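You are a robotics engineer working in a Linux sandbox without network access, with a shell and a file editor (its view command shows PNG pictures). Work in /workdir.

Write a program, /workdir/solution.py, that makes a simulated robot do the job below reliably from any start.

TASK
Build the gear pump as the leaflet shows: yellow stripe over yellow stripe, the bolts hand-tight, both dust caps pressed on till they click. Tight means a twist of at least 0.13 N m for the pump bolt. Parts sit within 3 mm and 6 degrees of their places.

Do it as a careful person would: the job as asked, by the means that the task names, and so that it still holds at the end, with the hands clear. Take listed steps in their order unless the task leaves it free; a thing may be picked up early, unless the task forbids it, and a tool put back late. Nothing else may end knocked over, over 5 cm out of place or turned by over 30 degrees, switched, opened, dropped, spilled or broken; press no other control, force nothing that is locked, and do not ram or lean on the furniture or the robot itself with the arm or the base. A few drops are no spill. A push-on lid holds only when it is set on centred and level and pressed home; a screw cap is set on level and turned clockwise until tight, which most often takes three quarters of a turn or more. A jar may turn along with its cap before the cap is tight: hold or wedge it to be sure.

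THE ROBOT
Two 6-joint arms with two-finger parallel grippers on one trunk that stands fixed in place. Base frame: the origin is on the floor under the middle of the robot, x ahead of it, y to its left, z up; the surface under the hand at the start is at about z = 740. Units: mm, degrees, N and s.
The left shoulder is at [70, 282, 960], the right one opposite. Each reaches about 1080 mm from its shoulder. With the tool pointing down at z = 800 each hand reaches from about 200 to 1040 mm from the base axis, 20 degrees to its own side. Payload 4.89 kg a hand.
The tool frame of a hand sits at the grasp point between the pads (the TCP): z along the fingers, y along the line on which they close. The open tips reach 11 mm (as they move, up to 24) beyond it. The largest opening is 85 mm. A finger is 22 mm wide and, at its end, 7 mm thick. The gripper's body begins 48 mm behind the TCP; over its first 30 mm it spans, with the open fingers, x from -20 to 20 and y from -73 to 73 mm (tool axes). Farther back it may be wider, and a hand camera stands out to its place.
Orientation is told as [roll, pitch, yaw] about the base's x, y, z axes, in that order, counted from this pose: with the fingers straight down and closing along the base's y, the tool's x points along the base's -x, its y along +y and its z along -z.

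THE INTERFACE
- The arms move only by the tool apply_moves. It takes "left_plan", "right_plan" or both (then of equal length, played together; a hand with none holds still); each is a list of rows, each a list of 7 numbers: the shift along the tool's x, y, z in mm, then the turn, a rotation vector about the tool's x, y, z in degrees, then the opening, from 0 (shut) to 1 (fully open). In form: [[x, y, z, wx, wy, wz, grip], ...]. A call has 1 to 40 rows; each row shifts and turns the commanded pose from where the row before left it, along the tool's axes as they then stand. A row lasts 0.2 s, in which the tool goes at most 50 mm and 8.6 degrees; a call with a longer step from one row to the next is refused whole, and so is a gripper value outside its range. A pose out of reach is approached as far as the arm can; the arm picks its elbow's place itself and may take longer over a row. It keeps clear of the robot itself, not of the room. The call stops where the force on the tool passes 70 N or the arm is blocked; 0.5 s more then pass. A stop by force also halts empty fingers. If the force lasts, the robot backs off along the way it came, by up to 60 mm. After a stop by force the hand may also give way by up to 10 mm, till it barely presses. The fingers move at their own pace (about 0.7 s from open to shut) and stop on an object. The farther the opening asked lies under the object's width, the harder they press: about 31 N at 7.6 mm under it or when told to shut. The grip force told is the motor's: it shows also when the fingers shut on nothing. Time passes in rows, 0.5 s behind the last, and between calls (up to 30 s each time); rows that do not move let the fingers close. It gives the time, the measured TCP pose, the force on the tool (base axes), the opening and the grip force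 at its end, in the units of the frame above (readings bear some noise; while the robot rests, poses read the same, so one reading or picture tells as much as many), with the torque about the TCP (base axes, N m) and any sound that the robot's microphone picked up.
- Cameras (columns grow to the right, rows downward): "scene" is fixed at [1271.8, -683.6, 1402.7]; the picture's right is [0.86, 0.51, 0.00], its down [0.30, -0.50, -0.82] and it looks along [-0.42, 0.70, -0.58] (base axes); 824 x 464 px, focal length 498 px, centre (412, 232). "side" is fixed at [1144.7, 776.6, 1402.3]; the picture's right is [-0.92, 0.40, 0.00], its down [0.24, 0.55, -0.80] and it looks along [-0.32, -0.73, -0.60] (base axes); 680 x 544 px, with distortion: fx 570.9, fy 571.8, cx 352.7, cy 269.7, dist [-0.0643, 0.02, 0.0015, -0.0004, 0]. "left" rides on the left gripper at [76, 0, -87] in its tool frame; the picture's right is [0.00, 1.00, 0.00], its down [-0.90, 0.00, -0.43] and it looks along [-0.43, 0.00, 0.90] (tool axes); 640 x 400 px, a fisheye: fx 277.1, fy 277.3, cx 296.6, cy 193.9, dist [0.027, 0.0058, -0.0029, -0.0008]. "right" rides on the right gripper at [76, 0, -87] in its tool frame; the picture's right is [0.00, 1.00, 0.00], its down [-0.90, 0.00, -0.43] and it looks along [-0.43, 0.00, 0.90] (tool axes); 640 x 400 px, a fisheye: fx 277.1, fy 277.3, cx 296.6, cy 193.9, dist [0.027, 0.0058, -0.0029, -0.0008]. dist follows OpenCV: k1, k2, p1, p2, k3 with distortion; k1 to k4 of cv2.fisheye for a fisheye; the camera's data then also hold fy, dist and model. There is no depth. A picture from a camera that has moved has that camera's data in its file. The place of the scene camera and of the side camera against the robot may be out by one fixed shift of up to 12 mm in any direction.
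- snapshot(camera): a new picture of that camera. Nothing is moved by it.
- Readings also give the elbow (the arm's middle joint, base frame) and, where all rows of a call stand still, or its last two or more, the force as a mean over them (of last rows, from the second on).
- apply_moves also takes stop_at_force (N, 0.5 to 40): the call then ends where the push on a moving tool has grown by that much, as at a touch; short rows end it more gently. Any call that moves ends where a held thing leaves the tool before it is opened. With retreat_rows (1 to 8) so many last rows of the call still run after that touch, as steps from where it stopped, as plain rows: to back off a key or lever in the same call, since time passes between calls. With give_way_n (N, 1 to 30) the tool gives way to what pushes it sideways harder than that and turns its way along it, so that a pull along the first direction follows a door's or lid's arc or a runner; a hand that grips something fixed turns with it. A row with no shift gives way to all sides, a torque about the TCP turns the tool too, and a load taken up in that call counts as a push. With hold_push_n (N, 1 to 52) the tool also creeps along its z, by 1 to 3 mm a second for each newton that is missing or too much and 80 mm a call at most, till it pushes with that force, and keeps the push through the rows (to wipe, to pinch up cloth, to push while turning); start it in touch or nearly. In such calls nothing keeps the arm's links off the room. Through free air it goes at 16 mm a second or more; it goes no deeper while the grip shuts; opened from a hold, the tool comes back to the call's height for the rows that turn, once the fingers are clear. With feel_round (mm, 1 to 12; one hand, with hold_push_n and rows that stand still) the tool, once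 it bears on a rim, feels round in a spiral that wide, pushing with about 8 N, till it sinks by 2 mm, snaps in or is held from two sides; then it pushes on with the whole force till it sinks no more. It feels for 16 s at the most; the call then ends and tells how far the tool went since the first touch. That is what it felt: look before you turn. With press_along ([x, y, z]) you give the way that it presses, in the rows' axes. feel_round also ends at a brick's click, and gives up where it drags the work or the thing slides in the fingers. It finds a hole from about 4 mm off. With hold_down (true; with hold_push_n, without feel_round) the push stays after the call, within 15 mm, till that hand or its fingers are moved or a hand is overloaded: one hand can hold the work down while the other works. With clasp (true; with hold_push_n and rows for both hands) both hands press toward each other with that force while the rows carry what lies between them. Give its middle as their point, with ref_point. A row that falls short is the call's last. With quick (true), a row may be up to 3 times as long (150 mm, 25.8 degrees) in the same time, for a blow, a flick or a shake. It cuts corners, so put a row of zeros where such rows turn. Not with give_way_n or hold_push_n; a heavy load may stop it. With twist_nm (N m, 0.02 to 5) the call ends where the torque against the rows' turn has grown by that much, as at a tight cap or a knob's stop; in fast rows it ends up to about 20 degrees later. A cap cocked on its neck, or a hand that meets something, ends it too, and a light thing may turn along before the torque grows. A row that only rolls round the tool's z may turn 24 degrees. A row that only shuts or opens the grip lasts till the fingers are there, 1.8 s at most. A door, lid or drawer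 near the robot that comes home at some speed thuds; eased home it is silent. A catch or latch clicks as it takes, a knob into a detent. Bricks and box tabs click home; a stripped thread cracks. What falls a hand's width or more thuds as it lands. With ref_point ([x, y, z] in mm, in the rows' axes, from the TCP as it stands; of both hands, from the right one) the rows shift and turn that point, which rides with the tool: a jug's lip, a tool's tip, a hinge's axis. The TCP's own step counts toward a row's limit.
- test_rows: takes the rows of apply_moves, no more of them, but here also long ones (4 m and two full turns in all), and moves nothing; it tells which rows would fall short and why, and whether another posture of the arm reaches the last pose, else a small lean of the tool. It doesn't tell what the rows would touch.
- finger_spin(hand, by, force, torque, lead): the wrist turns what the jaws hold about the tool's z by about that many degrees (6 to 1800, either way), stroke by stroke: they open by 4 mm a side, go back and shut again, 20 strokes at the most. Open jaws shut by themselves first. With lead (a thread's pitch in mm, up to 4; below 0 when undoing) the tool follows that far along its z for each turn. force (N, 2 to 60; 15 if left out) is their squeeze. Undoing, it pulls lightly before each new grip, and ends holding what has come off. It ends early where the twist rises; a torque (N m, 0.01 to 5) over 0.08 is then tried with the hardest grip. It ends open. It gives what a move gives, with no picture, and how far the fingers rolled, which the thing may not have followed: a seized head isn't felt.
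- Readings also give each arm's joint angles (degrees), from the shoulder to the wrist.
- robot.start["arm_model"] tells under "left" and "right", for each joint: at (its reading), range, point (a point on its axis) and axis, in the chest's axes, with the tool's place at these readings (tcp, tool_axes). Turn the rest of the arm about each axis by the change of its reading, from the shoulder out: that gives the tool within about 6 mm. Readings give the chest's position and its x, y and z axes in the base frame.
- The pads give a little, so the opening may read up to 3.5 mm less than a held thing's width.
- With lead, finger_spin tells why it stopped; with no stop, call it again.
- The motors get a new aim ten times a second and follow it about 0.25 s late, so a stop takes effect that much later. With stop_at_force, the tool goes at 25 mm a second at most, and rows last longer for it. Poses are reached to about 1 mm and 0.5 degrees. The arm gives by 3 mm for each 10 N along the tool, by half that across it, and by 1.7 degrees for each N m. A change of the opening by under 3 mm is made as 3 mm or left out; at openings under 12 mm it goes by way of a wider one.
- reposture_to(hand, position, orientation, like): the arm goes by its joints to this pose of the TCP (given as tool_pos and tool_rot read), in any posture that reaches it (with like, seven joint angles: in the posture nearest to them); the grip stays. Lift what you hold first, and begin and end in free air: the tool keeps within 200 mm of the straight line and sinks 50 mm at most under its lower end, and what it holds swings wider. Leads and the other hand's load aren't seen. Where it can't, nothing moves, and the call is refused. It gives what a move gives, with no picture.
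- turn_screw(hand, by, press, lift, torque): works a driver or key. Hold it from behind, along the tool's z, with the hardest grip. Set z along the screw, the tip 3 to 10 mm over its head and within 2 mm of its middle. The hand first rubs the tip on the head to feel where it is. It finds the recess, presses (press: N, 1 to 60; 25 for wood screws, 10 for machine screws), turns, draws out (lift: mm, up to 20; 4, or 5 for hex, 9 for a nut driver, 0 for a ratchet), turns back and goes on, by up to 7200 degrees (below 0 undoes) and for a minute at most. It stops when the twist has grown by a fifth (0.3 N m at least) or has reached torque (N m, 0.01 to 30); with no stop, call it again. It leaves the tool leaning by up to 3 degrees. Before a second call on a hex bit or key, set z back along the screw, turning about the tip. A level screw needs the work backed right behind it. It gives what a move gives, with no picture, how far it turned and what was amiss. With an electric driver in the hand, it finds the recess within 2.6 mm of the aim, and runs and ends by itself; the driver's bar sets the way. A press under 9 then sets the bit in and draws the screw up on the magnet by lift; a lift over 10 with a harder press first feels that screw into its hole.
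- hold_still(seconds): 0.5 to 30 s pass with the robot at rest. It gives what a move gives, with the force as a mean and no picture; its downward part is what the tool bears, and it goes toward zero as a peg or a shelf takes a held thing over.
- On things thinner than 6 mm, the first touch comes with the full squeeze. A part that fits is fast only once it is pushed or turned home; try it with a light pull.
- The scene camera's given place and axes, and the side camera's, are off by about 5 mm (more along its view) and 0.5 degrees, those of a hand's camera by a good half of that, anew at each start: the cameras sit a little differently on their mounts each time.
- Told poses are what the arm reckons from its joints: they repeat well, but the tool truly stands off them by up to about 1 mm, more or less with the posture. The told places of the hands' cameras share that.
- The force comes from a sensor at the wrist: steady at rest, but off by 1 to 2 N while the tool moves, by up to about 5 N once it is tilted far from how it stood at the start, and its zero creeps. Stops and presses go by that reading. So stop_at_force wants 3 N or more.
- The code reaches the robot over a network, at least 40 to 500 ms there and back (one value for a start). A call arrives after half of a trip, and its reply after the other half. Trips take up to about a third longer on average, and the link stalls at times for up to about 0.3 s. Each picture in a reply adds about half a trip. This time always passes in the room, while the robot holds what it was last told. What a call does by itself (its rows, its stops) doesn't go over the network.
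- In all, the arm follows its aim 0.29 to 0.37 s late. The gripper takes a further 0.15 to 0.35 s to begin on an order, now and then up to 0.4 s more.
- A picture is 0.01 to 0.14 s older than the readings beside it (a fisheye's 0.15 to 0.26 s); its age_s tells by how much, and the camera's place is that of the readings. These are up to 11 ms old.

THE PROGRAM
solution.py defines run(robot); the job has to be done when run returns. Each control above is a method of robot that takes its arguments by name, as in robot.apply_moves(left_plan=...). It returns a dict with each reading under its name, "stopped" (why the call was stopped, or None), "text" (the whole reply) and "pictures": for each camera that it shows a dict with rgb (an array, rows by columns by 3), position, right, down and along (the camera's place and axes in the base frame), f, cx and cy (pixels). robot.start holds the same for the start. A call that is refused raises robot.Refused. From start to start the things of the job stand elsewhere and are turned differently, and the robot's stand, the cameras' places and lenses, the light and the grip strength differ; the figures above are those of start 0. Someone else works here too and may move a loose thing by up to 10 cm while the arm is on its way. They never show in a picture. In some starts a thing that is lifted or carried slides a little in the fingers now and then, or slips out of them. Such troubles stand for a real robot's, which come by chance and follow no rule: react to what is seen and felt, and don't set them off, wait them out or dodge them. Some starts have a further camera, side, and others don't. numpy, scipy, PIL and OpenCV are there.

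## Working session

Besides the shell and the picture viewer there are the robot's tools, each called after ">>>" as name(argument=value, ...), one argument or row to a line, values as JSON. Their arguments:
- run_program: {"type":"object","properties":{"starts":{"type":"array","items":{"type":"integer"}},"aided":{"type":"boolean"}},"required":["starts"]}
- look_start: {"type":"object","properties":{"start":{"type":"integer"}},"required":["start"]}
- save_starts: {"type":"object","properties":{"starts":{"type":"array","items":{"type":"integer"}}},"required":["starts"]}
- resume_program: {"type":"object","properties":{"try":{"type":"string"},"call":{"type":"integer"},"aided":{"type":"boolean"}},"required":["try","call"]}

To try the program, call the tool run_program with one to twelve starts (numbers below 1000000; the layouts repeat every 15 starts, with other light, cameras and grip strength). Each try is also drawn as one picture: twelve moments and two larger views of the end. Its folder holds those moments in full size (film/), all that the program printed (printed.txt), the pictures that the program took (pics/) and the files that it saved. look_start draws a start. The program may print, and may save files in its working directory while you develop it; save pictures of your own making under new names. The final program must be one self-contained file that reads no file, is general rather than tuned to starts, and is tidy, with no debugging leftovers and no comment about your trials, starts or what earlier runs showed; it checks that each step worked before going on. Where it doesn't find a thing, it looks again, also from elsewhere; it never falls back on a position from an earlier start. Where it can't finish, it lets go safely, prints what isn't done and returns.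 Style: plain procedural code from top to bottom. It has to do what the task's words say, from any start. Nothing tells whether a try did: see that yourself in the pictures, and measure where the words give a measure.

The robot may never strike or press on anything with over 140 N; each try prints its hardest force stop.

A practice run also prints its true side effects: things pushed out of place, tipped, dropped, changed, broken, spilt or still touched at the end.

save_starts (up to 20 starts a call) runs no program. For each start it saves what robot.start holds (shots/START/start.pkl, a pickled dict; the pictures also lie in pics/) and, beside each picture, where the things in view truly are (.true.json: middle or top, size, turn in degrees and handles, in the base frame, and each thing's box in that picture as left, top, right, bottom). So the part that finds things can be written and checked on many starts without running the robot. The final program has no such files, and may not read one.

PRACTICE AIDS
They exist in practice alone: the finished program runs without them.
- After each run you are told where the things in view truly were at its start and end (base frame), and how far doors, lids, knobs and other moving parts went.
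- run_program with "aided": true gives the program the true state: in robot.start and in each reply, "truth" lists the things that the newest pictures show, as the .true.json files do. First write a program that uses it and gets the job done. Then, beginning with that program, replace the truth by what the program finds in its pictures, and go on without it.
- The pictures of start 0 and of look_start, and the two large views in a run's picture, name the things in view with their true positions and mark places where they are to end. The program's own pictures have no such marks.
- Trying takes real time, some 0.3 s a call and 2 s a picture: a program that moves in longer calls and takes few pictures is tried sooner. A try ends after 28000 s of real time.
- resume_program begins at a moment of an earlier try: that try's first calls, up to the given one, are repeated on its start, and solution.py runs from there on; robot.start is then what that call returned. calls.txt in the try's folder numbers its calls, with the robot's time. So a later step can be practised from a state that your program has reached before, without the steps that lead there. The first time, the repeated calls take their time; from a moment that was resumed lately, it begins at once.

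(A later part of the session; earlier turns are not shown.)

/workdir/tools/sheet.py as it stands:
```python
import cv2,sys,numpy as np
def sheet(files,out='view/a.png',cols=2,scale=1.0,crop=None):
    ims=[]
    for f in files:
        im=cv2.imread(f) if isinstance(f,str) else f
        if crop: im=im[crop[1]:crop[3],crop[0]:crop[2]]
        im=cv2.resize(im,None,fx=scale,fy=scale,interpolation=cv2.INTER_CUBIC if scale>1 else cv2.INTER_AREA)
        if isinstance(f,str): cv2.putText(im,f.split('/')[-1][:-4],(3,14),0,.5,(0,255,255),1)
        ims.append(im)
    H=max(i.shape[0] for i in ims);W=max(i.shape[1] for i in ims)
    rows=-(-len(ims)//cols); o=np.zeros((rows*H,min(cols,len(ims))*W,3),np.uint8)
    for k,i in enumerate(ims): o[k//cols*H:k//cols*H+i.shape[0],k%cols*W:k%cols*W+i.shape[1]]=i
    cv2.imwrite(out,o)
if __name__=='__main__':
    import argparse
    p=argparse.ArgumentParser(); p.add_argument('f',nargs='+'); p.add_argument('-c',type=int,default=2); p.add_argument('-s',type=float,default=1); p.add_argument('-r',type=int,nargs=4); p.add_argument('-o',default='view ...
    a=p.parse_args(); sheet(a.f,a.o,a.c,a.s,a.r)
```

```bash
cd /workdir; cat src/50_grips.py
```

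```text
# ---------------------------------------------------------------- grips

STAND_OFF = 55.0


def tips_at(place, tilt, low, width, lead=None):
    """The tool pose whose tilted fingertips reach down to low over a place, their middle lead ahead of it."""
    lead = np.clip(tilt / 5, -11, 11) if lead is None else lead
    middle = (lead * np.cos(np.radians(tilt)), 0, low + 11 * abs(np.sin(np.radians(tilt))))
    return place @ shifted(pointing(0, tilt), middle) @ frame((0, 0, -tip_reach(width)))


def make_grip(place, tilt, low, width, spare, cost=0.0, final=True):
    """A grip in the part's frame; final says that it is fit for putting the part into the pump."""
    return {"tool": tips_at(place, tilt, low, width), "width": width, "open": width + spare, "release": width + spare,
            "final": final, "cost": cost + 0.5 * (tilt / 45) ** 2 + 1.5 * (spare < 8)}


def both_ways(*tilts):
    return sorted({sign * tilt for tilt in tilts for sign in (1, -1)})


def plate_grips(kind):
    """Across the plate; and, only to fetch it from afar, by the housing's end wall or by a port of the cover."""
    width, low = HOLDS[kind]
    grips = [make_grip(flat(x, 0, 0, yaw), tilt, low, width, spare, (x / 20) ** 2, abs(x) < 20) for spare in (9, 5)
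             for yaw in (0, 180) for x in (0, -13, 13, -30, 30) for tilt in both_ways(0, 10, 20, 28, 36, 45, 55)]
    if kind == "housing":
        grips += [make_grip(flat(x, 0, 0, yaw), tilt, 13, 22.3, 9, 3.0, False)
                  for x in (-42.8, 42.8) for yaw in (90, 270) for tilt in both_ways(30, 36, 42, 47, 52)]
    for port in PIECES[kind][2:]:
        for yaw, tilt in itertools.product(range(0, 360, 15), both_ways(20, 33, 44, 54)):
            grip = make_grip(flat(*port["middle"][:2], 0, yaw), tilt, 29.5, 2 * port["corner"], 9, 2.0, False)
            if distance_to([make_thing(kind, np.eye(4))], carry(grip["tool"], hand_balls(grip["open"])[:, :3])).min() > 1.2:
                grips.append(grip)
    return grips


def lying_grips(kind):
    """Leaning along a lying part. To fetch a bolt, also lower on its shank, rolled round it, or by its two ends."""
    bench, height, grips = inverse(resting(kind, "lying")), height_of(kind), []
    radius = max(piece["half"][0] for piece in PIECES[kind])
    for lean, (yaw, sign) in itertools.product((-55, -45, -30, -15, 0, 15, 30, 38, 45, 52, 60), ((0, -1), (180, 1))):
        cost = ((lean - 50) / 40) ** 2 if lean > 0 else 1.0
        if kind != "bolt":
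            station = height / 2 - {"dowel": 13, "idler gear": 7, "drive gear": 7}.get(kind, 4)
            grips.append(make_grip(bench @ flat(station, 0, 0, yaw), sign * lean, max(radius - 7, 1.5), HOLDS[kind][0], 14, cost, kind not in CAPS))
            continue
        station = np.interp(lean, (30, 45, 60), (10, 5.5, -5.5))
        for back, roll, spare in itertools.product((0, 10, 22), (0, -13, 13), (12, 7)):
            low = 1.5 + (12 + spare / 2) * abs(np.sin(np.radians(roll)))
            if back < 15 or not roll:
                place = frame(turn=(0, 0, roll)) @ bench @ flat(station - back, 0, 0, yaw)
                grip = make_grip(place, sign * lean, low, 10, spare, cost + back / 10 + abs(roll) / 10, lean >= 0 and not roll and back < 15)
                grips.append(dict(grip, release=28))
    if kind == "bolt":
        grips += [make_grip(bench @ flat(0, 0, 0, yaw), tilt, 1.5, 76, 9, 3.0, False)
                  for yaw in (90, 270) for tilt in both_ways(0, 12, 22, 30, 38, 46, 55)]
    return grips


def grips_for(kind, way):
    if kind in PLATES or way == "lying":
        return plate_grips(kind) if kind in PLATES else lying_grips(kind)
    width, low = HOLDS[kind]
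    return [make_grip(inverse(resting(kind, way)), tilt, low, width, spare, 0.0, way == "upright")
            for spare in (12, 7) for tilt in both_ways(0, 10, 20, 28, 36, 44, 52, 60)]


def same_poses(kind, way, pose):
    """All poses that put the part in the same place."""
    if way != "lying" and kind not in PLATES:
        return np.array([pose @ flat(0, 0, 0, yaw) for yaw in np.arange(0, 360, 7.5)])
    if kind in ("wear plate", "housing", "bushing", "dowel"):
        return np.array([pose, turned(pose, 180 * UP, carry(pose, height_of(kind) / 2 * UP))])
    return pose[None]


def tool_costs(hand, tools, widths, things, clearings):
    """The strain of an array of tool poses, with one width for each column, and of the poses by which they are left."""
    costs = np.full(tools.shape[:2], np.inf)
    for width in set(widths):
        which = np.equal(widths, width)
        poses = tools[:, which].reshape(-1, 4, 4)
        cost = strain(hand, poses, width, things)
        for clearing in clearings:
            able = np.isfinite(cost)
            cost[able] += 0.3 * strain(hand, clearing(poses[able]), width, things)
        costs[:, which] = cost.reshape(len(tools), -1)
    return costs


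def bench_costs(hand, poses, grips, things):
    """For each pose of a loose part and each grip, the cost of picking it up or setting it down so."""
    tools = poses[:, None] @ np.array([grip["tool"] for grip in grips])
    clearings = [lambda tool: tool @ frame((0, 0, -STAND_OFF)), lambda tool: tool @ frame((0, 0, -20)), lambda tool: raised(tool, 8)]
    return (tool_costs(hand, tools, [grip["open"] for grip in grips], things, clearings)
            + np.minimum(0.2 * slant_of(tools, (0, 0, 20)) ** 2, 2) + [grip["cost"] for grip in grips])


def release_lift(step, grip):
    """How far over its seat a part is let go, so that the fingertips stay clear of what is built."""
    deck = max((thing["pose"] @ frame(thing["pieces"][0]["middle"]))[2, 3] + thing["pieces"][0]["half"][2]
               for thing in named("base", *PLATES) if thing["fitted"] or thing["kind"] == "base")
    lift = deck + 2 - carry(grip["tool"], finger_balls(grip["width"])[0][:, :3])[:, 2].min() - BENCH - step[1][2]
    return lift if lift > 3 else 0.0


def seat_pose(hand, step):
    """Where a part belongs, as this hand reckons. What goes on the cover follows the cover's play."""
    return world["pump"][hand] @ (world["cover shift"] if step[2] > 120 else np.eye(4)) @ frame(step[1])


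def pump_costs(hand, step, grips, things):
    """For each grip the best pose of the part in the pump, and the cost of putting it there."""
    seats, rise = same_poses(step[0], "upright", seat_pose(hand, step)), step[2] - step[1][2]
    lifts = np.array([release_lift(step, grip) for grip in grips])
    fit = (lifts < rise - 5) & [grip["final"] for grip in grips]
    costs = np.full((len(seats), len(grips)), np.inf)
    if fit.any():
        tools = seats[:, None] @ np.array([grip["tool"] for grip in grips])[fit]
        widths = np.array([grip["release"] for grip in grips])[fit]
        costs[:, fit] = tool_costs(hand, shifted(tools, lifts[fit, None] * UP), widths, things, [lambda tool: raised(tool, 15)])
        costs[:, fit] += 0.3 * tool_costs(hand, raised(tools, rise + 12), widths, things, [])
    return seats[costs.argmin(0)], costs.min(0)


# ---------------------------------------------------------------- planning a move

def pick_options(thing, spared=(), added=()):
    """The ways to pick a part up, the best first. Those like one that failed count for less."""
    grips, poses, options = grips_for(thing["kind"], thing["way"]), same_poses(thing["kind"], thing["way"], thing["pose"]), []
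    tools = poses[:, None] @ np.array([grip["tool"] for grip in grips])
    for hand in SIDE:
        costs = bench_costs(hand, poses, grips, obstacles(hand, thing, *spared) + list(added))
        for tool in world["failed"]:
            costs += 1.5 * (sum(gap(tools.reshape(-1, 4, 4), tool)) < 25).reshape(costs.shape)
        options += [{"hand": hand, "grip": grip, "from": poses[column.argmin()], "cost": column.min() + 0.2 * (hand != world["busy"])}
                    for grip, column in zip(grips, costs.T) if np.isfinite(column.min())]
    return sorted(options, key=lambda option: option["cost"])


def least_cost(options):
    return min([np.inf] + [option["cost"] for option in options])


def finished_pump():
    return make_thing("pump", world["pump"]["left"], [slab(None, 108, 58, 42, 139)])


def free_spots(thing, count):
    """Places on the mat with room for this part, spread over the reach of both hands."""
    places = np.array([(x, y, BENCH + 8) for x in range(620, 921, 25) for y in range(-450, 451, 25)], float)
    room = distance_to(others(thing), places, 150.0) - length(thing["corners"] - thing["middle"]).max()
    places, room = places[room > min(40, room.max() - 10)], room[room > min(40, room.max() - 10)]
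    chosen = [np.argmax(room)]
    while len(chosen) < min(count, len(places)):
        chosen.append(np.argmax(length(places[:, None] - places[chosen]).min(1) + 0.5 * room))
    return places[chosen, :2]


def direct_plans(thing, step, options):
    """The options that lead straight into the pump."""
    plans = []
    for hand in SIDE:
        own = [option for option in options if option["hand"] == hand]
        if own:
            seats, costs = pump_costs(hand, step, [option["grip"] for option in own], obstacles(hand, thing))
            plans += [dict(option, to=seat, way=None, cost=option["cost"] + cost) for option, seat, cost in zip(own, seats, costs)]
    return [plan for plan in plans if np.isfinite(plan["cost"])]


def bench_plans(thing, options):
    """The options that lead to a place on the bench from which a good grip leads on into the pump."""
    kind, step = thing["kind"], next(step for step in world["steps"] if step[0] == thing["kind"])
    way = "lying" if kind in ("bolt", "dowel") or thing["way"] == "upside down" else thing["way"] if "gear" in kind else "upright"
    yaws = range(0, 360, 30) if kind in PLATES or way == "lying" else [0]
    rests = [flat(x, y, BENCH, yaw) @ resting(kind, way) for x, y in free_spots(thing, 10) for yaw in yaws]
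    poses = np.concatenate([same_poses(kind, way, rest)[::2 if len(yaws) == 1 else 1] for rest in rests])
    if way == "lying" != thing["way"]:
        poses = np.array([pose @ flat(0, 0, 0, roll) for pose in poses for roll in (0, 180)])
    grips, onward, plans = grips_for(kind, way), np.full(len(rests), 30.0), []
    for hand in SIDE:
        lasts = pump_costs(hand, step, grips, obstacles(hand, thing))[1]
        best = np.argsort(lasts + [grip["cost"] for grip in grips])[:8]
        costs = bench_costs(hand, poses, [grips[index] for index in best], obstacles(hand, thing) + [finished_pump()])
        onward = np.minimum(onward, (costs + lasts[best]).reshape(len(rests), -1).min(1))
    for hand in SIDE:
        own = [option for option in options if option["hand"] == hand][:8]
        if own:
            costs = bench_costs(hand, poses, [dict(option["grip"], cost=0) for option in own], obstacles(hand, thing))
            costs += np.repeat(onward, len(poses) // len(rests))[:, None]
            plans += [dict(option, to=poses[best], rest=rests[best * len(rests) // len(poses)], way=way, cost=option["cost"] + cost + 1.5)
                      for option, best, cost in zip(own, costs.argmin(0), costs.min(0))]
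    return [plan for plan in plans if np.isfinite(plan["cost"])]


def loose(*kinds):
    return [thing for thing in named(*kinds) if not thing["fitted"]]


def plan_move(thing, step):
    """The part to move next and how, so that this one gets into the pump or, with no step, to a handier place."""
    options = pick_options(thing)
    if least_cost(options) > 9:
        for other in sorted(loose(*COUNTS), key=lambda other: length(middle_of(other) - middle_of(thing)))[1:5]:
            if least_cost(pick_options(thing, [other])) < min(least_cost(options) - 3, 20):
                plans = bench_plans(other, pick_options(other))
                if plans:
                    return other, min(plans, key=lambda plan: plan["cost"])
    plans = direct_plans(thing, step, options) if step else []
    if least_cost(plans) > least_cost(options) + 4 and thing["floor"] < BENCH + 45:
        plans += bench_plans(thing, options)
    if not plans:
        raise Trouble("no grip on the " + thing["kind"])
    return thing, min(plans, key=lambda plan: plan["cost"])


def gets_out_of_reach(thing):
    """Whether a part is hard to get at once the pump stands, and easier now."""
    spared = loose(*COUNTS)
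    later = least_cost(pick_options(thing, spared, [finished_pump()]))
    return later > 5 and least_cost(pick_options(thing, spared)) < later - 2
```

```bash
cd /workdir; cat src/60_handling.py src/70_run.py
```

```text
# ---------------------------------------------------------------- taking and leaving

def pose_like(thing, wanted):
    """Of the poses that put a part where it is, the one most like the wanted one."""
    if thing["way"] != "lying" and thing["kind"] not in PLATES:
        return shifted(wanted, (thing["pose"] - wanted)[:3, 3])
    poses = same_poses(thing["kind"], thing["way"], thing["pose"])
    return poses[np.argmin(gap(poses, wanted)[1])]


def draw_back(hand, rise=0.0):
    """Lifts the hand straight by rise, and takes it on to where it has room."""
    start, balls, things = raised(world["aim"][hand], rise), carried_balls(hand), obstacles(hand)
    ways = unit(np.vstack([UP, UP - start[:3, 2], -start[:3, 2], UP + ring(1, 8), 0.12 * UP + ring(1, 12)]))
    reaches = np.arange(0, 61, 4.0)
    poses = np.array([shifted(start, reach * way) for way in ways for reach in reaches])
    joints = joints_for(hand, poses)
    able, joints = within_ranges(joints).reshape(len(ways), -1), np.nan_to_num(joints)
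    room = room_at(hand, joints, balls, things).reshape(-1, *able.shape)
    able &= (room >= np.minimum(room[..., :1] - 0.4, 3)).all(0)
    able[:, 0] = True
    shut_room = room_at(hand, joints, balls if world["held"] else hand_balls(0), things).min(0).reshape(able.shape)
    merit = np.minimum(np.minimum(room.min(0), shut_room), 18) - 0.03 * reaches + 2 * ways[:, 2:]
    goal = poses[np.argmax(np.where(np.cumprod(able, 1), merit, -np.inf))]
    if not play(hand, between(world["aim"][hand], start, 4) + between(start, goal, 5), stop_at_force=16):
        raise Trouble("the hand is caught")
    take_up_drift(hand)


def holds(hand, width):
    return -3.5 < opening(hand) - width < 2.5 and opening(hand) > world["grip"][hand] + 1.5


def close_in(thing, plan):
    """Brings the open fingers round a part, looking twice. Gives False where it has moved too far for the plan."""
    hand, grip = plan["hand"], plan["grip"]
    world["grip"][hand] = grip["open"]
    travel(hand, plan["from"] @ grip["tool"] @ frame((0, 0, -STAND_OFF)))
    for back, nearer in ((STAND_OFF, 22), (22, 0)):
        way = thing["way"]
        if not spot(thing, look(hand)) and back == STAND_OFF and not thing.get("confirmed"):
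            log("   not seen", middle_of(thing), true_near(thing))  # DEV
            search_near(thing)
            return False
        pose = pose_like(thing, plan["from"])
        tool, (distance, angle) = pose @ grip["tool"], gap(pose, plan["from"])
        log("   close in", back, thing["way"], middle_of(thing), "moved %.1f %.1f" % (distance, angle), true_near(thing))  # DEV
        blocked = np.isinf(strain(hand, tool[None], grip["open"], obstacles(hand, thing)))
        if distance > 6 or angle > 12 or blocked or thing["way"] != way:
            if back < STAND_OFF:
                draw_back(hand)
            return False
        lined_up = tool @ frame((0, 0, 4 - back))
        if not play(hand, between(world["aim"][hand], lined_up, 4, 2) + between(lined_up, tool @ frame((0, 0, -nearer)), 4), stop_at_force=6):
            log("   stopped at", (inverse(tool) @ tool_pose(hand))[:3, 3])  # DEV
            if gap(tool_pose(hand), tool)[0] > 3:
                raise Trouble("something is in the fingers' way")
            play(hand, [raised(world["aim"][hand], 1)])
    return True


def pick(thing, plan):
    """Takes a part up and notes how it sits in the fingers. Gives False where the plan has to be made anew."""
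    hand, grip = plan["hand"], plan["grip"]
    if not close_in(thing, plan):
        return False
    set_grip(hand, grip["width"] - 4 if thing["kind"] in CAPS else 0)
    log("   gripped", opening(hand), force_on(hand))  # DEV
    if not holds(hand, grip["width"]):
        if thing.get("confirmed") and opening(hand) < world["grip"][hand] + 2:
            world["ruled out"].append(dict(thing))
        set_grip(hand, grip["open"])
        draw_back(hand)
        search_near(thing)
        raise Trouble("the fingers missed the " + thing["kind"])
    pose, share = fit_resting(thing, [look(hand)], others(thing), 0.7, spans=(3, 2, 1.5))
    log("   fit gripped", (inverse(tool_pose(hand)) @ (pose - thing["pose"]))[:3, 3], "share %.2f" % share)  # DEV
    if share > 0.5:
        thing["pose"] = pose
    place = pose_like(thing, plan["from"])
    slip = inverse(tool_pose(hand)) @ place @ grip["tool"]
    log("   slip", slip[:3, 3], turn_of(slip))  # DEV
    seat = frame(slip[:3, 3] * (1, 0, 1), turn_of(slip) * (0, 1, 0)) @ inverse(grip["tool"])
    rise = 65 + BENCH - thing["floor"] if thing["floor"] > BENCH + 20 else 3
    world["held"] = {"thing": thing, "pose": seat, "grip": grip, "from": place, "mouth": place[2, 3] + rise}
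    draw_back(hand, rise)
    return True


def check_hold(hand):
    """Makes sure that the part is still held, and follows it where it has slid in the fingers."""
    held, view = world["held"], look(hand)
    if not holds(hand, held["grip"]["width"]):
        raise Trouble("the " + held["thing"]["kind"] + " has left the fingers")
    tool, pinch = tool_pose(hand), (0, 0, tip_reach(held["grip"]["width"]) - 8)
    down = -tool[2, :3] * (1, 0, 1)

    def seat_for(numbers):
        return shifted(turned(held["pose"], (0, numbers[3], 0), pinch), numbers[0] * down + (numbers[1], numbers[4], numbers[2]))

    def fit_for(spread, spans):
        return fit_edges(held["thing"], lambda numbers: [(view, tool @ seat_for(numbers))], spread, spans)

    numbers, share = fit_for((0.5, 0.15, 0.15, 0.4, 0.3), (2.5, 2, 1.5))
    wide, wide_share = fit_for((4, 2, 2, 4, 0.3), (10, 7, 5, 3, 2, 1.5))
    log("   in hand", numbers, "%.2f" % share, "wide", wide, "%.2f" % wide_share, "width", opening(hand))  # DEV
    keep_view(view, held["thing"], tool @ seat_for(numbers), "held")  # DEV
    log_true(held["thing"], tool, held["pose"])  # DEV
    if wide_share > max(share + 0.2, 0.55):
        numbers, share = wide, wide_share
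    if share > 0.5:
        held["pose"] = seat_for(numbers * (1, 1, 1, 1, 0))


def let_go(hand, pose, width):
    thing, world["held"] = world["held"]["thing"], None
    thing["pose"] = pose
    set_grip(hand, width)
    draw_back(hand)


def set_down(hand, pose, rise=0.0):
    """Sets the held part down in this pose; rise is the depth of the hole that it goes into."""
    held = world["held"]
    travel(hand, raised(pose, rise + 12) @ inverse(held["pose"]))
    if not work_in(hand, pose, 8 if rise < 10 else 4, 4):
        raise Trouble("the " + held["thing"]["kind"] + " could not be set down")
    let_go(hand, pose, held["grip"]["open"])


# ---------------------------------------------------------------- fitting

def force_on(hand):
    return np.array(world["reply"][hand + "_wrist_force"])


def circle(hand, radius, about):
    """One round under a light push, with a slight twist about a point."""
    centre = raised(world["aim"][hand], -2.2)
    rounds = zip(ring(radius, 10), ring(0.4 * radius, 5).tolist() * 2)
    poses = [shifted(turned(centre, twist[1] * UP, about), shift) for shift, twist in rounds]
    play(hand, [centre, *poses, poses[0], centre, raised(centre, 2.2)])


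def work_in(hand, goal, slack, beyond):
    """Lowers the held part to a pose under a light push, and feels for the way wherever it catches."""
    held, tries, level, hanging = world["held"], 0, np.inf, force_on(hand)
    kind, tool = held["thing"]["kind"], raised(goal, -beyond) @ inverse(held["pose"])
    while tries < 5:
        glide(hand, shifted(tool, (world["aim"][hand] - tool)[2, 3] * UP), 1.5)
        left = feel(hand, tool, 5, 1.0 if kind in PLATES else 1.6) - beyond
        log("   felt left %.1f" % left, "force", force_on(hand) - hanging, "moment", np.array(world["reply"][hand + "_moment"]), "off", (tool_pose(hand) - tool)[:2, 3], world["reply"]["stopped"])  # DEV
        if not holds(hand, held["grip"]["width"]):
            raise Trouble("the " + kind + " has left the fingers")
        if left < slack:
            return True
        tries, level = 0 if left < level - 2 else tries + 1, min(level, left)
        about = carry(tool @ held["pose"], (0, 0, 0))
        if kind == "drive gear" and abs(left - 22) < 5:
            glide(hand, raised(world["aim"][hand], 3))
            tool = turned(tool, (9, -18, 27, -36, 13, 9)[tries] * UP, about)
        elif kind not in PLATES and tries in (0, 2):
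            play(hand, [world["aim"][hand]] * 2, hold_push_n=9, feel_round=3 + tries, press_along=(-world["aim"][hand][2, :3]).tolist())
            log("   feel_round", (tool_pose(hand) - tool)[:3, 3], {k: v for k, v in world["reply"].items() if not k.startswith(("left", "right", "chest", "text", "pictures", "truth"))})  # DEV
            if (tool_pose(hand) - tool)[2, 3] - beyond < left - 2:
                tool = shifted(tool, (tool_pose(hand) - tool)[:3, 3] * (1, 1, 0))
                if (tool_pose(hand) - tool)[2, 3] - beyond < slack:
                    return True
            else:
                glide(hand, raised(world["aim"][hand], 4))
        else:
            circle(hand, 0.8 + 0.45 * tries, about)
            side = (force_on(hand) - hanging) * (1, 1, 0)
            log("   circle", (tool_pose(hand) - tool)[:3, 3], force_on(hand) - hanging)  # DEV
            tool = shifted(tool, np.clip(side / 6, -0.6, 0.6))
    return False


def insert(step, plan):
    """Puts the held part into its place in the pump and lets go."""
    hand, held, rise = plan["hand"], world["held"], step[2] - step[1][2]
    seat, lift = plan["to"], release_lift(step, plan["grip"])
    travel(hand, raised(seat, rise + 13) @ inverse(held["pose"]))
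    held["mouth"] = seat[2, 3] + rise + 8
    for _ in range(3):
        check_hold(hand)
        glide(hand, raised(seat, rise + 5) @ inverse(held["pose"]), 4)
        if work_in(hand, raised(seat, lift), 2.5 if lift else 3.5, 0 if lift else 3):
            held["thing"].update(fitted=True, way="upright")
            return let_go(hand, seat, plan["grip"]["release"])
        feel(hand, raised(seat, rise + 13) @ inverse(held["pose"]), 16)
    raise Trouble("the " + step[0] + " does not go in")


def over_part(step, width, low, tilts, yaws, leads=0.0):
    """Takes the handier hand, with this opening, over a fitted part. Gives it, and its pose with the tips at low."""
    choices = []
    for hand in SIDE:
        places = [(seat_pose(hand, step) @ flat(0, 0, 0, yaw), tilt) for yaw in yaws for tilt in both_ways(*tilts)]
        poses = np.array([tips_at(place, tilt, low + 12, width, leads * np.sign(tilt)) for place, tilt in places])
        extra = np.array([abs(tilt) / 10 for _, tilt in places])
        if step[0] == "bolt":
            extra = 5 * extra + np.nan_to_num(joints_for(hand, poses)[:, 5] / 60) ** 2
        pose, cost = easiest(hand, poses, width, extra)
        choices.append((cost + 1.2 * (hand != world["busy"]), hand, pose))
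    cost, hand, pose = min(choices)
    if np.isinf(cost):
        raise Trouble("the " + step[0] + " is out of reach")
    world["grip"][hand] = width
    travel(hand, pose)
    return hand, raised(pose, -12)


def touch_top(step):
    """Feels how far over its due height a fitted part's top stands, and rubs it down where it is caught."""
    kind = step[0]
    top = PIECES[kind][0]["half"][2] * 2 if kind in PLATES else height_of(kind)
    width, yaws = (48, (0, 180)) if kind in PLATES else (15 * (kind == "bushing"), range(0, 360, 15))
    hand, tool = over_part(step, width, top, (0, 3, 6, 9, 14), yaws, 8.0)
    for radius in (1.0, 1.8, 2.5, 0):
        over = feel(hand, raised(tool, -10), 5, 1.6) - 10
        log("   touch", hand, "over %.1f" % over)  # DEV
        if over < 2.2 or not radius:
            return hand, tool, over
        circle(hand, radius, tool[:3, 3])


def follow_cover(thing):
    """Measures how the cover sits within its play. Gives whether its stripe lies over the base's."""
    hand, seat = world["busy"], seat_pose(world["busy"], STEPS[10])
    views = looks_at(carry(seat, (0, 0, 28)), 75, 1, [hand])
    pose, share = fit_resting(dict(thing, pose=seat), views, others(thing), 1.0, 0.3, (4, 3, 2, 1.5))
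    keep_view(views[0], thing, pose, "cover")  # DEV
    shift = inverse(seat) @ pose
    log("   cover", shift[:3, 3], turn_of(shift), "share %.2f" % share)  # DEV
    if share > 0.5:
        world["cover shift"] = flat(*shift[:2, 3], 0, yaw_of(shift))


def tighten(step):
    """Turns a bolt that stands in its hole till the twist rises. The fingertips stay level with its head's last place."""
    hand, tool = over_part(step, 29, height_of("bolt") - BOLT_TRAVEL - 6, (0, 2, 4), range(0, 360, 15))
    log("   spin tilt %.1f" % np.degrees(np.arccos(-tool[2, 2])), joints_for(hand, tool))  # DEV
    stopped = None
    for _ in range(6):
        if "twist" not in str(stopped):
            set_grip(hand, 29)
            glide(hand, raised(tool, max((tool_pose(hand) - tool)[2, 3], 2)), 4)
            if feel(hand, tool, 6, 2) > 2:
                raise Trouble("the fingers do not get round the bolt")
            reply = note(world["robot"].finger_spin(hand=hand, by=600, torque=0.3, lead=0.1))
            world["aim"][hand], world["grip"][hand], stopped = tool_pose(hand), opening(hand), reply["stopped"]
            log("   spin", (tool_pose(hand) - tool)[:3, 3], opening(hand), reply[hand + "_moment"], {k: v for k, v in reply.items() if not k.startswith(("left", "right", "chest", "text", "pictures", "truth"))})  # DEV
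    set_grip(hand, 29)
    draw_back(hand, 10)
    return "twist" in str(stopped)


def press_home(hand, tool):
    """Presses on a cap, harder and harder, till it snaps."""
    for push in (25, 38, 52):
        if "snap" not in world["sounds"]:
            if push < 40:
                feel(hand, raised(tool, -25), push, 1.5)
            else:
                play(hand, [world["aim"][hand]] * 10, hold_push_n=push, press_along=(-world["aim"][hand][2, :3]).tolist())
            log("   pressed", push, (tool_pose(hand) - tool)[2, 3], force_on(hand), world["sounds"])  # DEV
    return "snap" in world["sounds"]


# ---------------------------------------------------------------- the job

def recover():
    """Brings the working hand back to a known state, empty and in free air. A held part is put back."""
    hand, held = world["busy"], world["held"]
    if hand is None:
        return
    world["aim"][hand] = tool_pose(hand)
    if held and holds(hand, held["grip"]["width"]):
        draw_back(hand, max(held["mouth"] - (tool_pose(hand) @ held["pose"])[2, 3], 0))
        return set_down(hand, held["from"], 60 + BENCH - held["from"][2, 3] if held["thing"]["floor"] > BENCH + 20 else 0)
    world["held"] = None
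    if held:
        under = (tool_pose(hand) @ held["pose"] - held["from"])[:3, 3] * (1, 1, 0)
        held["thing"]["pose"] = shifted(held["from"], under)
    draw_back(hand)
    if held:
        search_near(held["thing"])


def attempt(action, *arguments):
    """Gives the action's result, or False after a trouble, from which it recovers."""
    try:
        return action(*arguments)
    except (Trouble, world["robot"].Refused) as trouble:
        print("Trying again:", trouble)
        log_trouble()  # DEV
    for _ in range(3):
        try:
            recover()
            return False
        except (Trouble, world["robot"].Refused) as trouble:
            print("Trying again:", trouble)
            log_trouble()  # DEV
    raise Trouble("the hand could not be freed")


def move_part(thing, step):
    """One move toward getting this part into the pump or, with no step, to a handier place. Gives whether it is there."""
    moved, plan = plan_move(thing, step)
    log("  plan", moved["kind"], middle_of(moved), plan["hand"], "tilt %.0f" % np.degrees(np.arccos(-(plan["from"] @ plan["grip"]["tool"])[2, 2])), "cost %.1f" % plan["cost"], plan["way"], plan["to"][:3, 3])  # DEV
    try:
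        if not pick(moved, plan):
            return False
        if plan["way"]:
            set_down(plan["hand"], plan["to"])
            moved.update(pose=plan["rest"], way=plan["way"], floor=BENCH, confirmed=False)
            return moved is thing and not step
        insert(step, plan)
        return True
    except Trouble:
        world["failed"].append(plan["from"] @ plan["grip"]["tool"])
        raise


def place_part(step):
    if not loose(step[0]):
        search_everywhere(step[0])
    if not loose(step[0]):
        raise Trouble("no " + step[0] + " is to be seen")
    thing = min(loose(step[0]), key=lambda thing: least_cost(pick_options(thing)))
    return move_part(thing, step) and thing


def finish_part(step, thing):
    """Checks a placed part by touch, and tightens or presses it. One that is not there is searched for."""
    kind = step[0]
    hand, tool, over = touch_top(step)
    sunk = BOLT_TRAVEL if kind == "bolt" else 0
    pressed = kind in CAPS and abs(over) < 4 and press_home(hand, tool)
    draw_back(hand, 4)
    if over < -sunk - 3:
        thing.update(fitted=False, floor=BENCH)
        search_near(thing)
        return False
    if kind in CAPS:
        return pressed
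    if over > 2.2:
        raise Trouble("the " + kind + " stands too high")
    if kind == "bolt":
        tight = tighten(step)
        hand, tool, over = touch_top(step)
        draw_back(hand, 4)
        thing["pose"] = raised(seat_pose(hand, step), over)
        if not tight or over > 1.5 - sunk:
            return False
    if kind in ("cover", "bolt"):
        follow_cover(named("cover")[0])
    return True


def do_step(step):
    world["sounds"], thing = "", None
    for _ in range(14):
        if not (thing and thing["fitted"]):
            thing = attempt(place_part, step)
        if thing and attempt(finish_part, step, thing):
            return
    raise Trouble("too many attempts")


def build():
    if not resumed():  # DEV
        learn_the_bench()  # DEV
        log_map()  # DEV
        for thing in loose(*COUNTS):  # DEV
            if thing["floor"] == BENCH and gets_out_of_reach(thing):  # DEV
                any(attempt(move_part, thing, None) for _ in range(4))  # DEV
    while world["steps"]:
        checkpoint()  # DEV
        do_step(world["steps"][0])
        world["steps"].pop(0)


def run(robot):
    robot = watch(robot)  # DEV
    world.update({"robot": robot, "reply": robot.start, "sounds": "", "busy": None, "held": None, "things": [], "pump": {},
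                  "ruled out": [], "failed": [], "cover shift": np.eye(4), "steps": list(STEPS), "mount": {hand: np.eye(4) for hand in SIDE}})
    world.update(aim={hand: tool_pose(hand) for hand in SIDE}, grip={hand: 85.0 for hand in SIDE})
    try:
        build()
    except (Trouble, robot.Refused) as trouble:
        print("Stopped:", trouble)
        log_trouble()  # DEV
    if world["busy"]:
        attempt(park, world["busy"])
    print("Not done: " + ", ".join(step[0] for step in world["steps"]) if world["steps"] else "The pump is built.")
    summary()  # DEV
```

```bash
cd /workdir; cat tools/devhooks.py; cat tools/dev.py tools/t10.py tools/why.py tools/lg.sh
```

```text
# ---- development hooks
import os, sys, json, pickle, time, traceback
np.set_printoptions(precision=2, suppress=True, linewidth=200)
DEV = {"calls": 0, "last_move": 0, "log": None, "truth": [], "n": 0, "troubles": [], "pics": 0}
NAMES = {'bronze bushing': 'bushing', 'dowel pin': 'dowel', 'gear housing': 'housing', 'pump cover': 'cover', 'blue dust cap': 'blue cap', 'red dust cap': 'red cap', 'pump bolt': 'bolt'}


def log(*a):
    if DEV["log"] is None:
        DEV["log"] = open("log.txt", "a")
    print("%4d %6.0f" % (DEV["calls"], world["reply"].get("t", 0)), *a, file=DEV["log"], flush=True)


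class Watch:
    def __init__(self, robot):
        self.robot, self.start, self.Refused = robot, robot.start, robot.Refused

    def __getattr__(self, name):
        def call(**k):
            DEV["calls"] += 1
            r = getattr(self.robot, name)(**k)
            if name == "apply_moves":
                DEV["last_move"] = DEV["calls"]
            if name == "snapshot":
                DEV["pics"] += 1
            if r.get("truth"):
                DEV["truth"] = r["truth"]
            if r.get("heard") or (r.get("stopped") and not k.get("stop_at_force")) or (r.get("stopped") and "push" not in r["stopped"] and "force" not in r["stopped"]):
                log("   !!", name, "stopped:", r.get("stopped"), "heard:", r.get("heard"), r.get((world["busy"] or "left") + "_tool_pos") if "left the" in str(r.get("stopped")) else "")
            odd = {key: v for key, v in r.items() if "reach" in key or "short" in key}
            if odd:
                log("   !!", odd)
            return r
        return call


def watch(robot):
    return Watch(robot)


def true_near(thing):
    T = DEV["truth"]
    T = T.get("things", []) if isinstance(T, dict) else T
    T = [t for t in T if isinstance(t, dict) and NAMES.get(t.get("name"), t.get("name")) == thing["kind"] and "centre" in t]
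    return "true " + str(min((np.array(t["centre"]) for t in T), key=lambda c: length(c - middle_of(thing)))) if T else ""


def log_true(thing, tool, pose):
    T = DEV["truth"]
    T = T.get("things", []) if isinstance(T, dict) else T
    T = [t for t in T if NAMES.get(t.get("name"), t.get("name")) == thing["kind"]]
    mid = carry(tool @ pose, thing["middle"])
    if T:
        t = min(T, key=lambda t: length(np.array(t["centre"]) - mid))
        off = np.array(t["centre"]) - mid
        log("   true in hand: world", off, "tool", off @ tool[:3, :3], "tilt", t["tilt"], "SLID" if 1.9 < length(off) < 40 else "")


def log_trouble():
    tb = traceback.extract_tb(sys.exc_info()[2])
    text = str(sys.exc_info()[1]) + " @ " + ">".join(f.name for f in tb[1:])
    DEV["troubles"].append((len(STEPS) - len(world["steps"]), text))
    log("  TROUBLE", text)


def log_map():
    for t in world["things"]:
        log("  map", t["kind"], middle_of(t), "%.0f" % yaw_of(t["pose"]), "%.2f" % t.get("score", 0))


def keep_view(view, thing, pose, name):
    points = outline_of(thing, pose, eye_of(view), [])[0]
    if not len(points):
        return
    uv = project(view, carry(pose, points))
    c, h = (uv.min(0) + uv.max(0)) / 2, (uv.max(0) - uv.min(0)).max() / 2 + 12
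    s = 200 / h
    M = np.array([[s, 0, -(c[0] - h) * s], [0, s, -(c[1] - h) * s]])
    im = cv2.warpAffine(np.ascontiguousarray(np.clip(view["rgb"] * (105, 125, 110), 0, 255).astype(np.uint8)[:, :, ::-1]), M, (400, 400), flags=cv2.INTER_CUBIC)
    for q in uv @ M[:, :2].T + M[:, 2]:
        cv2.circle(im, (int(round(q[0])), int(round(q[1]))), 1, (255, 0, 255), -1)
    cv2.imwrite("v%04d_%s_%s.jpg" % (DEV["calls"], name, thing["kind"].replace(" ", "")), im)


def state():
    return {k: v for k, v in world.items() if k not in ("robot", "reply")}


def checkpoint():
    n = len(STEPS) - len(world["steps"])
    if DEV["last_move"] != DEV["calls"]:
        play(world["busy"] or "left", [world["aim"][world["busy"] or "left"]])
    pickle.dump((state(), DEV["calls"]), open("w%02d.pkl" % n, "wb"))
    log("STEP", n, world["steps"][0][0], "cpu %.0f" % time.process_time())
    if n == DEV.get("stop"):
        raise Trouble("dev stop")


def resumed():
    if os.path.exists("/workdir/dev.json"):
        DEV.update(json.load(open("/workdir/dev.json")))
    if world["reply"].get("t", 0) < 1:
        return False
    for path in DEV["resume"].split():
        saved, DEV["calls"] = pickle.load(open(path, "rb"))
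        if all(gap(saved["aim"][h], tool_pose(h))[0] < 2.5 for h in SIDE):
            break
    log("resumed", path)
    DEV["last_move"] = DEV["calls"]
    world.update(saved)
    return True


def summary():
    log("END", len(world["steps"]), "left; pics", DEV["pics"], "cpu %.0f" % time.process_time())


_look = look


def look(hand):
    view = _look(hand)
    DEV["n"] += 1
    pickle.dump({"hand": hand, "tool": tool_pose(hand), "width": opening(hand), "state": state(), "truth": DEV["truth"]}, open("s%04d.pkl" % DEV["calls"], "wb"))
    return view
"""offline access to the program's parts"""
import glob, json, os, sys, pickle, time
import numpy as np, cv2
np.set_printoptions(precision=2,suppress=True,linewidth=150)
sys.path.insert(0,'/workdir/tools')
from sheet import sheet
for f in sorted(glob.glob('/workdir/src/[0-9]*.py')): exec(compile(open(f).read(),f,'exec'))
world.update(mount={'left':np.eye(4),'right':np.eye(4)},things=[],held=None,busy=None,sounds='',pump={});world['ruled out']=[];world['failed']=[]
def log(*a): print(*a)
def keep_view(*a): pass
NOM=np.eye(4); NOM[:3]=np.array([[0,1,0],[-.9030,0,-.4297],[-.4297,0,.9030],[76.2,0,-86.9]]).T
def loadview(path,width=85):
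    c=json.load(open(path.replace('.png','.json'))); c['rgb']=cv2.imread(path)[:,:,::-1].copy()
    T=np.eye(4); T[:3]=np.array([c[k] for k in ('right','down','along','position')]).T
    v=make_view('left' if 'left' in path else 'right',c,T@np.linalg.inv(NOM),width); v['raw']=c['rgb']; v['path']=path
    return v
def overlay(view,items,scale=5,size=None,px=200):
    uv=np.vstack([project(view,carry(p,o[:,:3])) for p,o in items]); c=(uv.min(0)+uv.max(0))/2
    h=size or int((uv.max(0)-uv.min(0)).max()/2+8); scale=scale if size else px/h
    M=np.array([[scale,0,-(c[0]-h)*scale],[0,scale,-(c[1]-h)*scale]])
    im=cv2.warpAffine(np.ascontiguousarray(view['raw'][:,:,::-1]),M,(int(2*h*scale),int(2*h*scale)),flags=cv2.INTER_CUBIC)
    for q in uv@M[:,:2].T+M[:,2]: cv2.circle(im,(int(round(q[0])),int(round(q[1]))),1,(255,0,255),-1)
    return im
NAMES={'bronze bushing':'bushing','dowel pin':'dowel','gear housing':'housing','pump cover':'cover','blue dust cap':'blue cap','red dust cap':'red cap','pump bolt':'bolt'}
def truths(s):
    return [dict(t,name=NAMES.get(t['name'],t['name'])) for t in json.load(open(f'/workdir/shots/{s%15}/pics/000_scene.true.json'))['things']]
from t4 import *
def scene(s):
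    world.update(pickle.load(open(f'data/map{s}.pkl','rb'))); P=truepump(s)
    keep=[t for t in world['things'] if t['kind'] in('leaflet','leaflet foot','clutter','bolt')]
    T=[make_thing('base',P),make_thing('tall rack',P@flat(-213,110,0)),make_thing('low rack',P@flat(200,90,0))]; world['things']=keep+T
    for t in truths(s):
        k=t['name']
        if k in COUNTS and k!='bolt':
            T.append(candidate(k,'upright',740+SHELVES.get(k,0),flat(*t['centre'][:2],740+SHELVES.get(k,0),t['yaw'])))
            if k=='wear plate': T.append(make_thing('plate stand',flat(*t['centre'][:2],740,t['yaw'])))
    world['things']=keep+T; world['pump']={h:P for h in SIDE}; world['cover shift']=np.eye(4); world['steps']=list(STEPS)
    world['aim']={h:flat(600,520*SIDE[h],1090)@DOWN for h in SIDE}
def desc(T):
    j=T[:3,2]; return f"tilt {np.degrees(np.arccos(-j[2]))*(-1 if T[2,0]>0 else 1):.0f}"
def sim(th0,step):
    o=''
    try:
      for k in range(5):
        t1=time.time(); th,p=plan_move(th0,step); g=p['grip']; h=p['hand']
        o+=(' ['+th['kind']+']' if th is not th0 else '')+f" {h[0]}{desc(p['from']@g['tool'])[4:]}/{p['cost']:.1f}"+('>' if p['way'] else '')+(f'({time.time()-t1:.0f}s)' if time.time()-t1>3.5 else '')
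        a=p['from']@g['tool']@frame((0,0,-55)); r=find_route(h,world['aim'][h],a,hand_balls(g['open']),obstacles(h))
        if r is None: o+=' NOROUTE1'
        b=raised(p['to'],25 if p['way'] else step[2]-step[1][2]+10)@g['tool']
        sk=carry(inverse(g['tool']),skin_of(th['kind'])); balls=np.vstack([hand_balls(g['width']),np.c_[sk,0*sk[:,0]]])
        st=raised(p['from']@g['tool'],35)
        if not np.isfinite(joints_for(h,st)).all(): st=a
        r=find_route(h,st,b,balls,obstacles(h,th))
        if r is None: o+=' NOROUTE2'
        world['aim'][h]=raised(b,20) if np.isfinite(joints_for(h,raised(b,20))).all() else b
        if p['way']: th.update(pose=p['to'],way=p['way'],floor=740)
        if th is th0 and (not p['way'] or not step): break
    except Trouble as e: o+=' TROUBLE '+str(e)
    return o
if __name__=='__main__':
  for s in map(int,sys.argv[1:]):
    scene(s); out=[]; t0=time.time()
    for th in loose(*COUNTS):
        if th['floor']==740 and gets_out_of_reach(th): out.append('EARLY '+th['kind']+sim(th,None))
    for step in STEPS:
        th=min(loose(step[0]),key=lambda t:least_cost(pick_options(t)))
        o=step[0]+sim(th,step); world['steps'].pop(0)
        th.update(pose=seat_pose('left',step),fitted=True,way='upright')
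        if any(k in o for k in('>','NO','TROU','(')) or float(o.split('/')[-1])>5: out.append(o)
        if step[0]=='bolt': th['pose']=raised(th['pose'],-6)
    print(s,f'{time.time()-t0:.0f}s','; '.join(out),flush=True)
import sys; sys.path.insert(0,'/workdir/tools')
from dev import *
def why(thing,top=14,spared=()):
    grips=grips_for(thing['kind'],thing['way']); poses=same_poses(thing['kind'],thing['way'],thing['pose'])
    tools=(poses[:,None]@np.array([g['tool'] for g in grips])); rows=[]
    for hand in SIDE:
        things=obstacles(hand,thing,*spared); names=['bench']+[t['kind'] for t in things]
        for gi,g in enumerate(grips):
            J=joints_for(hand,tools[:,gi]); ok=within_ranges(J)
            if not ok.any(): continue
            worst=np.full(ok.sum(),99.); who=np.zeros(ok.sum(),int); st=np.zeros(ok.sum(),int)
            for k,c in enumerate([lambda t:t,lambda t:t@frame((0,0,-55)),lambda t:t@frame((0,0,-20)),lambda t:raised(t,8)]):
                j=joints_for(hand,c(tools[ok,gi])); bad=~within_ranges(j)
                r=room_at(hand,np.nan_to_num(j),hand_balls(g['open']),things); r[0]=np.where(r[0]>0.4,40,r[0]); m=np.where(bad,-98,r.min(0))
                u=m<worst; worst[u]=m[u]; who[u]=r.argmin(0)[u]; st[u]=k
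            i=worst.argmax(); T=tools[ok,gi][i]
            rows.append((worst[i],hand,names[who[i]],st[i],'z',T[:3,2],'x',T[:3,0],'w',g['width'],'cost %.1f'%g['cost'],J[ok][i].round()))
    rows.sort(key=lambda r:-r[0])
    print(thing['kind'],middle_of(thing),'axis',thing['pose'][:3,2],len(rows))
    for r in rows[:top]: print('  %.1f'%r[0],*r[1:])
def nearest(kind,xy): return min(loose(kind),key=lambda t:length(middle_of(t)[:2]-xy))
if __name__=='__main__':
    d=pickle.load(open(sys.argv[1],'rb')); world.update(d['state'] if isinstance(d,dict) else d[0])
    why(nearest(sys.argv[2],[float(a) for a in sys.argv[3:5]]))
#!/bin/bash
# lg.sh RUNDIR [grep -v pattern]: compact log
grep -v -E "guess|  map |slip |fit gripped|joint 6 at its end${2:+|$2}" runs/$1/log.txt | sed -E 's/stopped in row [0-9]+ \((left|right) hand\): //; s/the force on the tool changed by as much.*/STOP/; s/; the commanded pose.{0,40}//; s/ +/ /g; s/\[ /[/g; s/ \]/]/g' | cut -c1-${W:-170}
```

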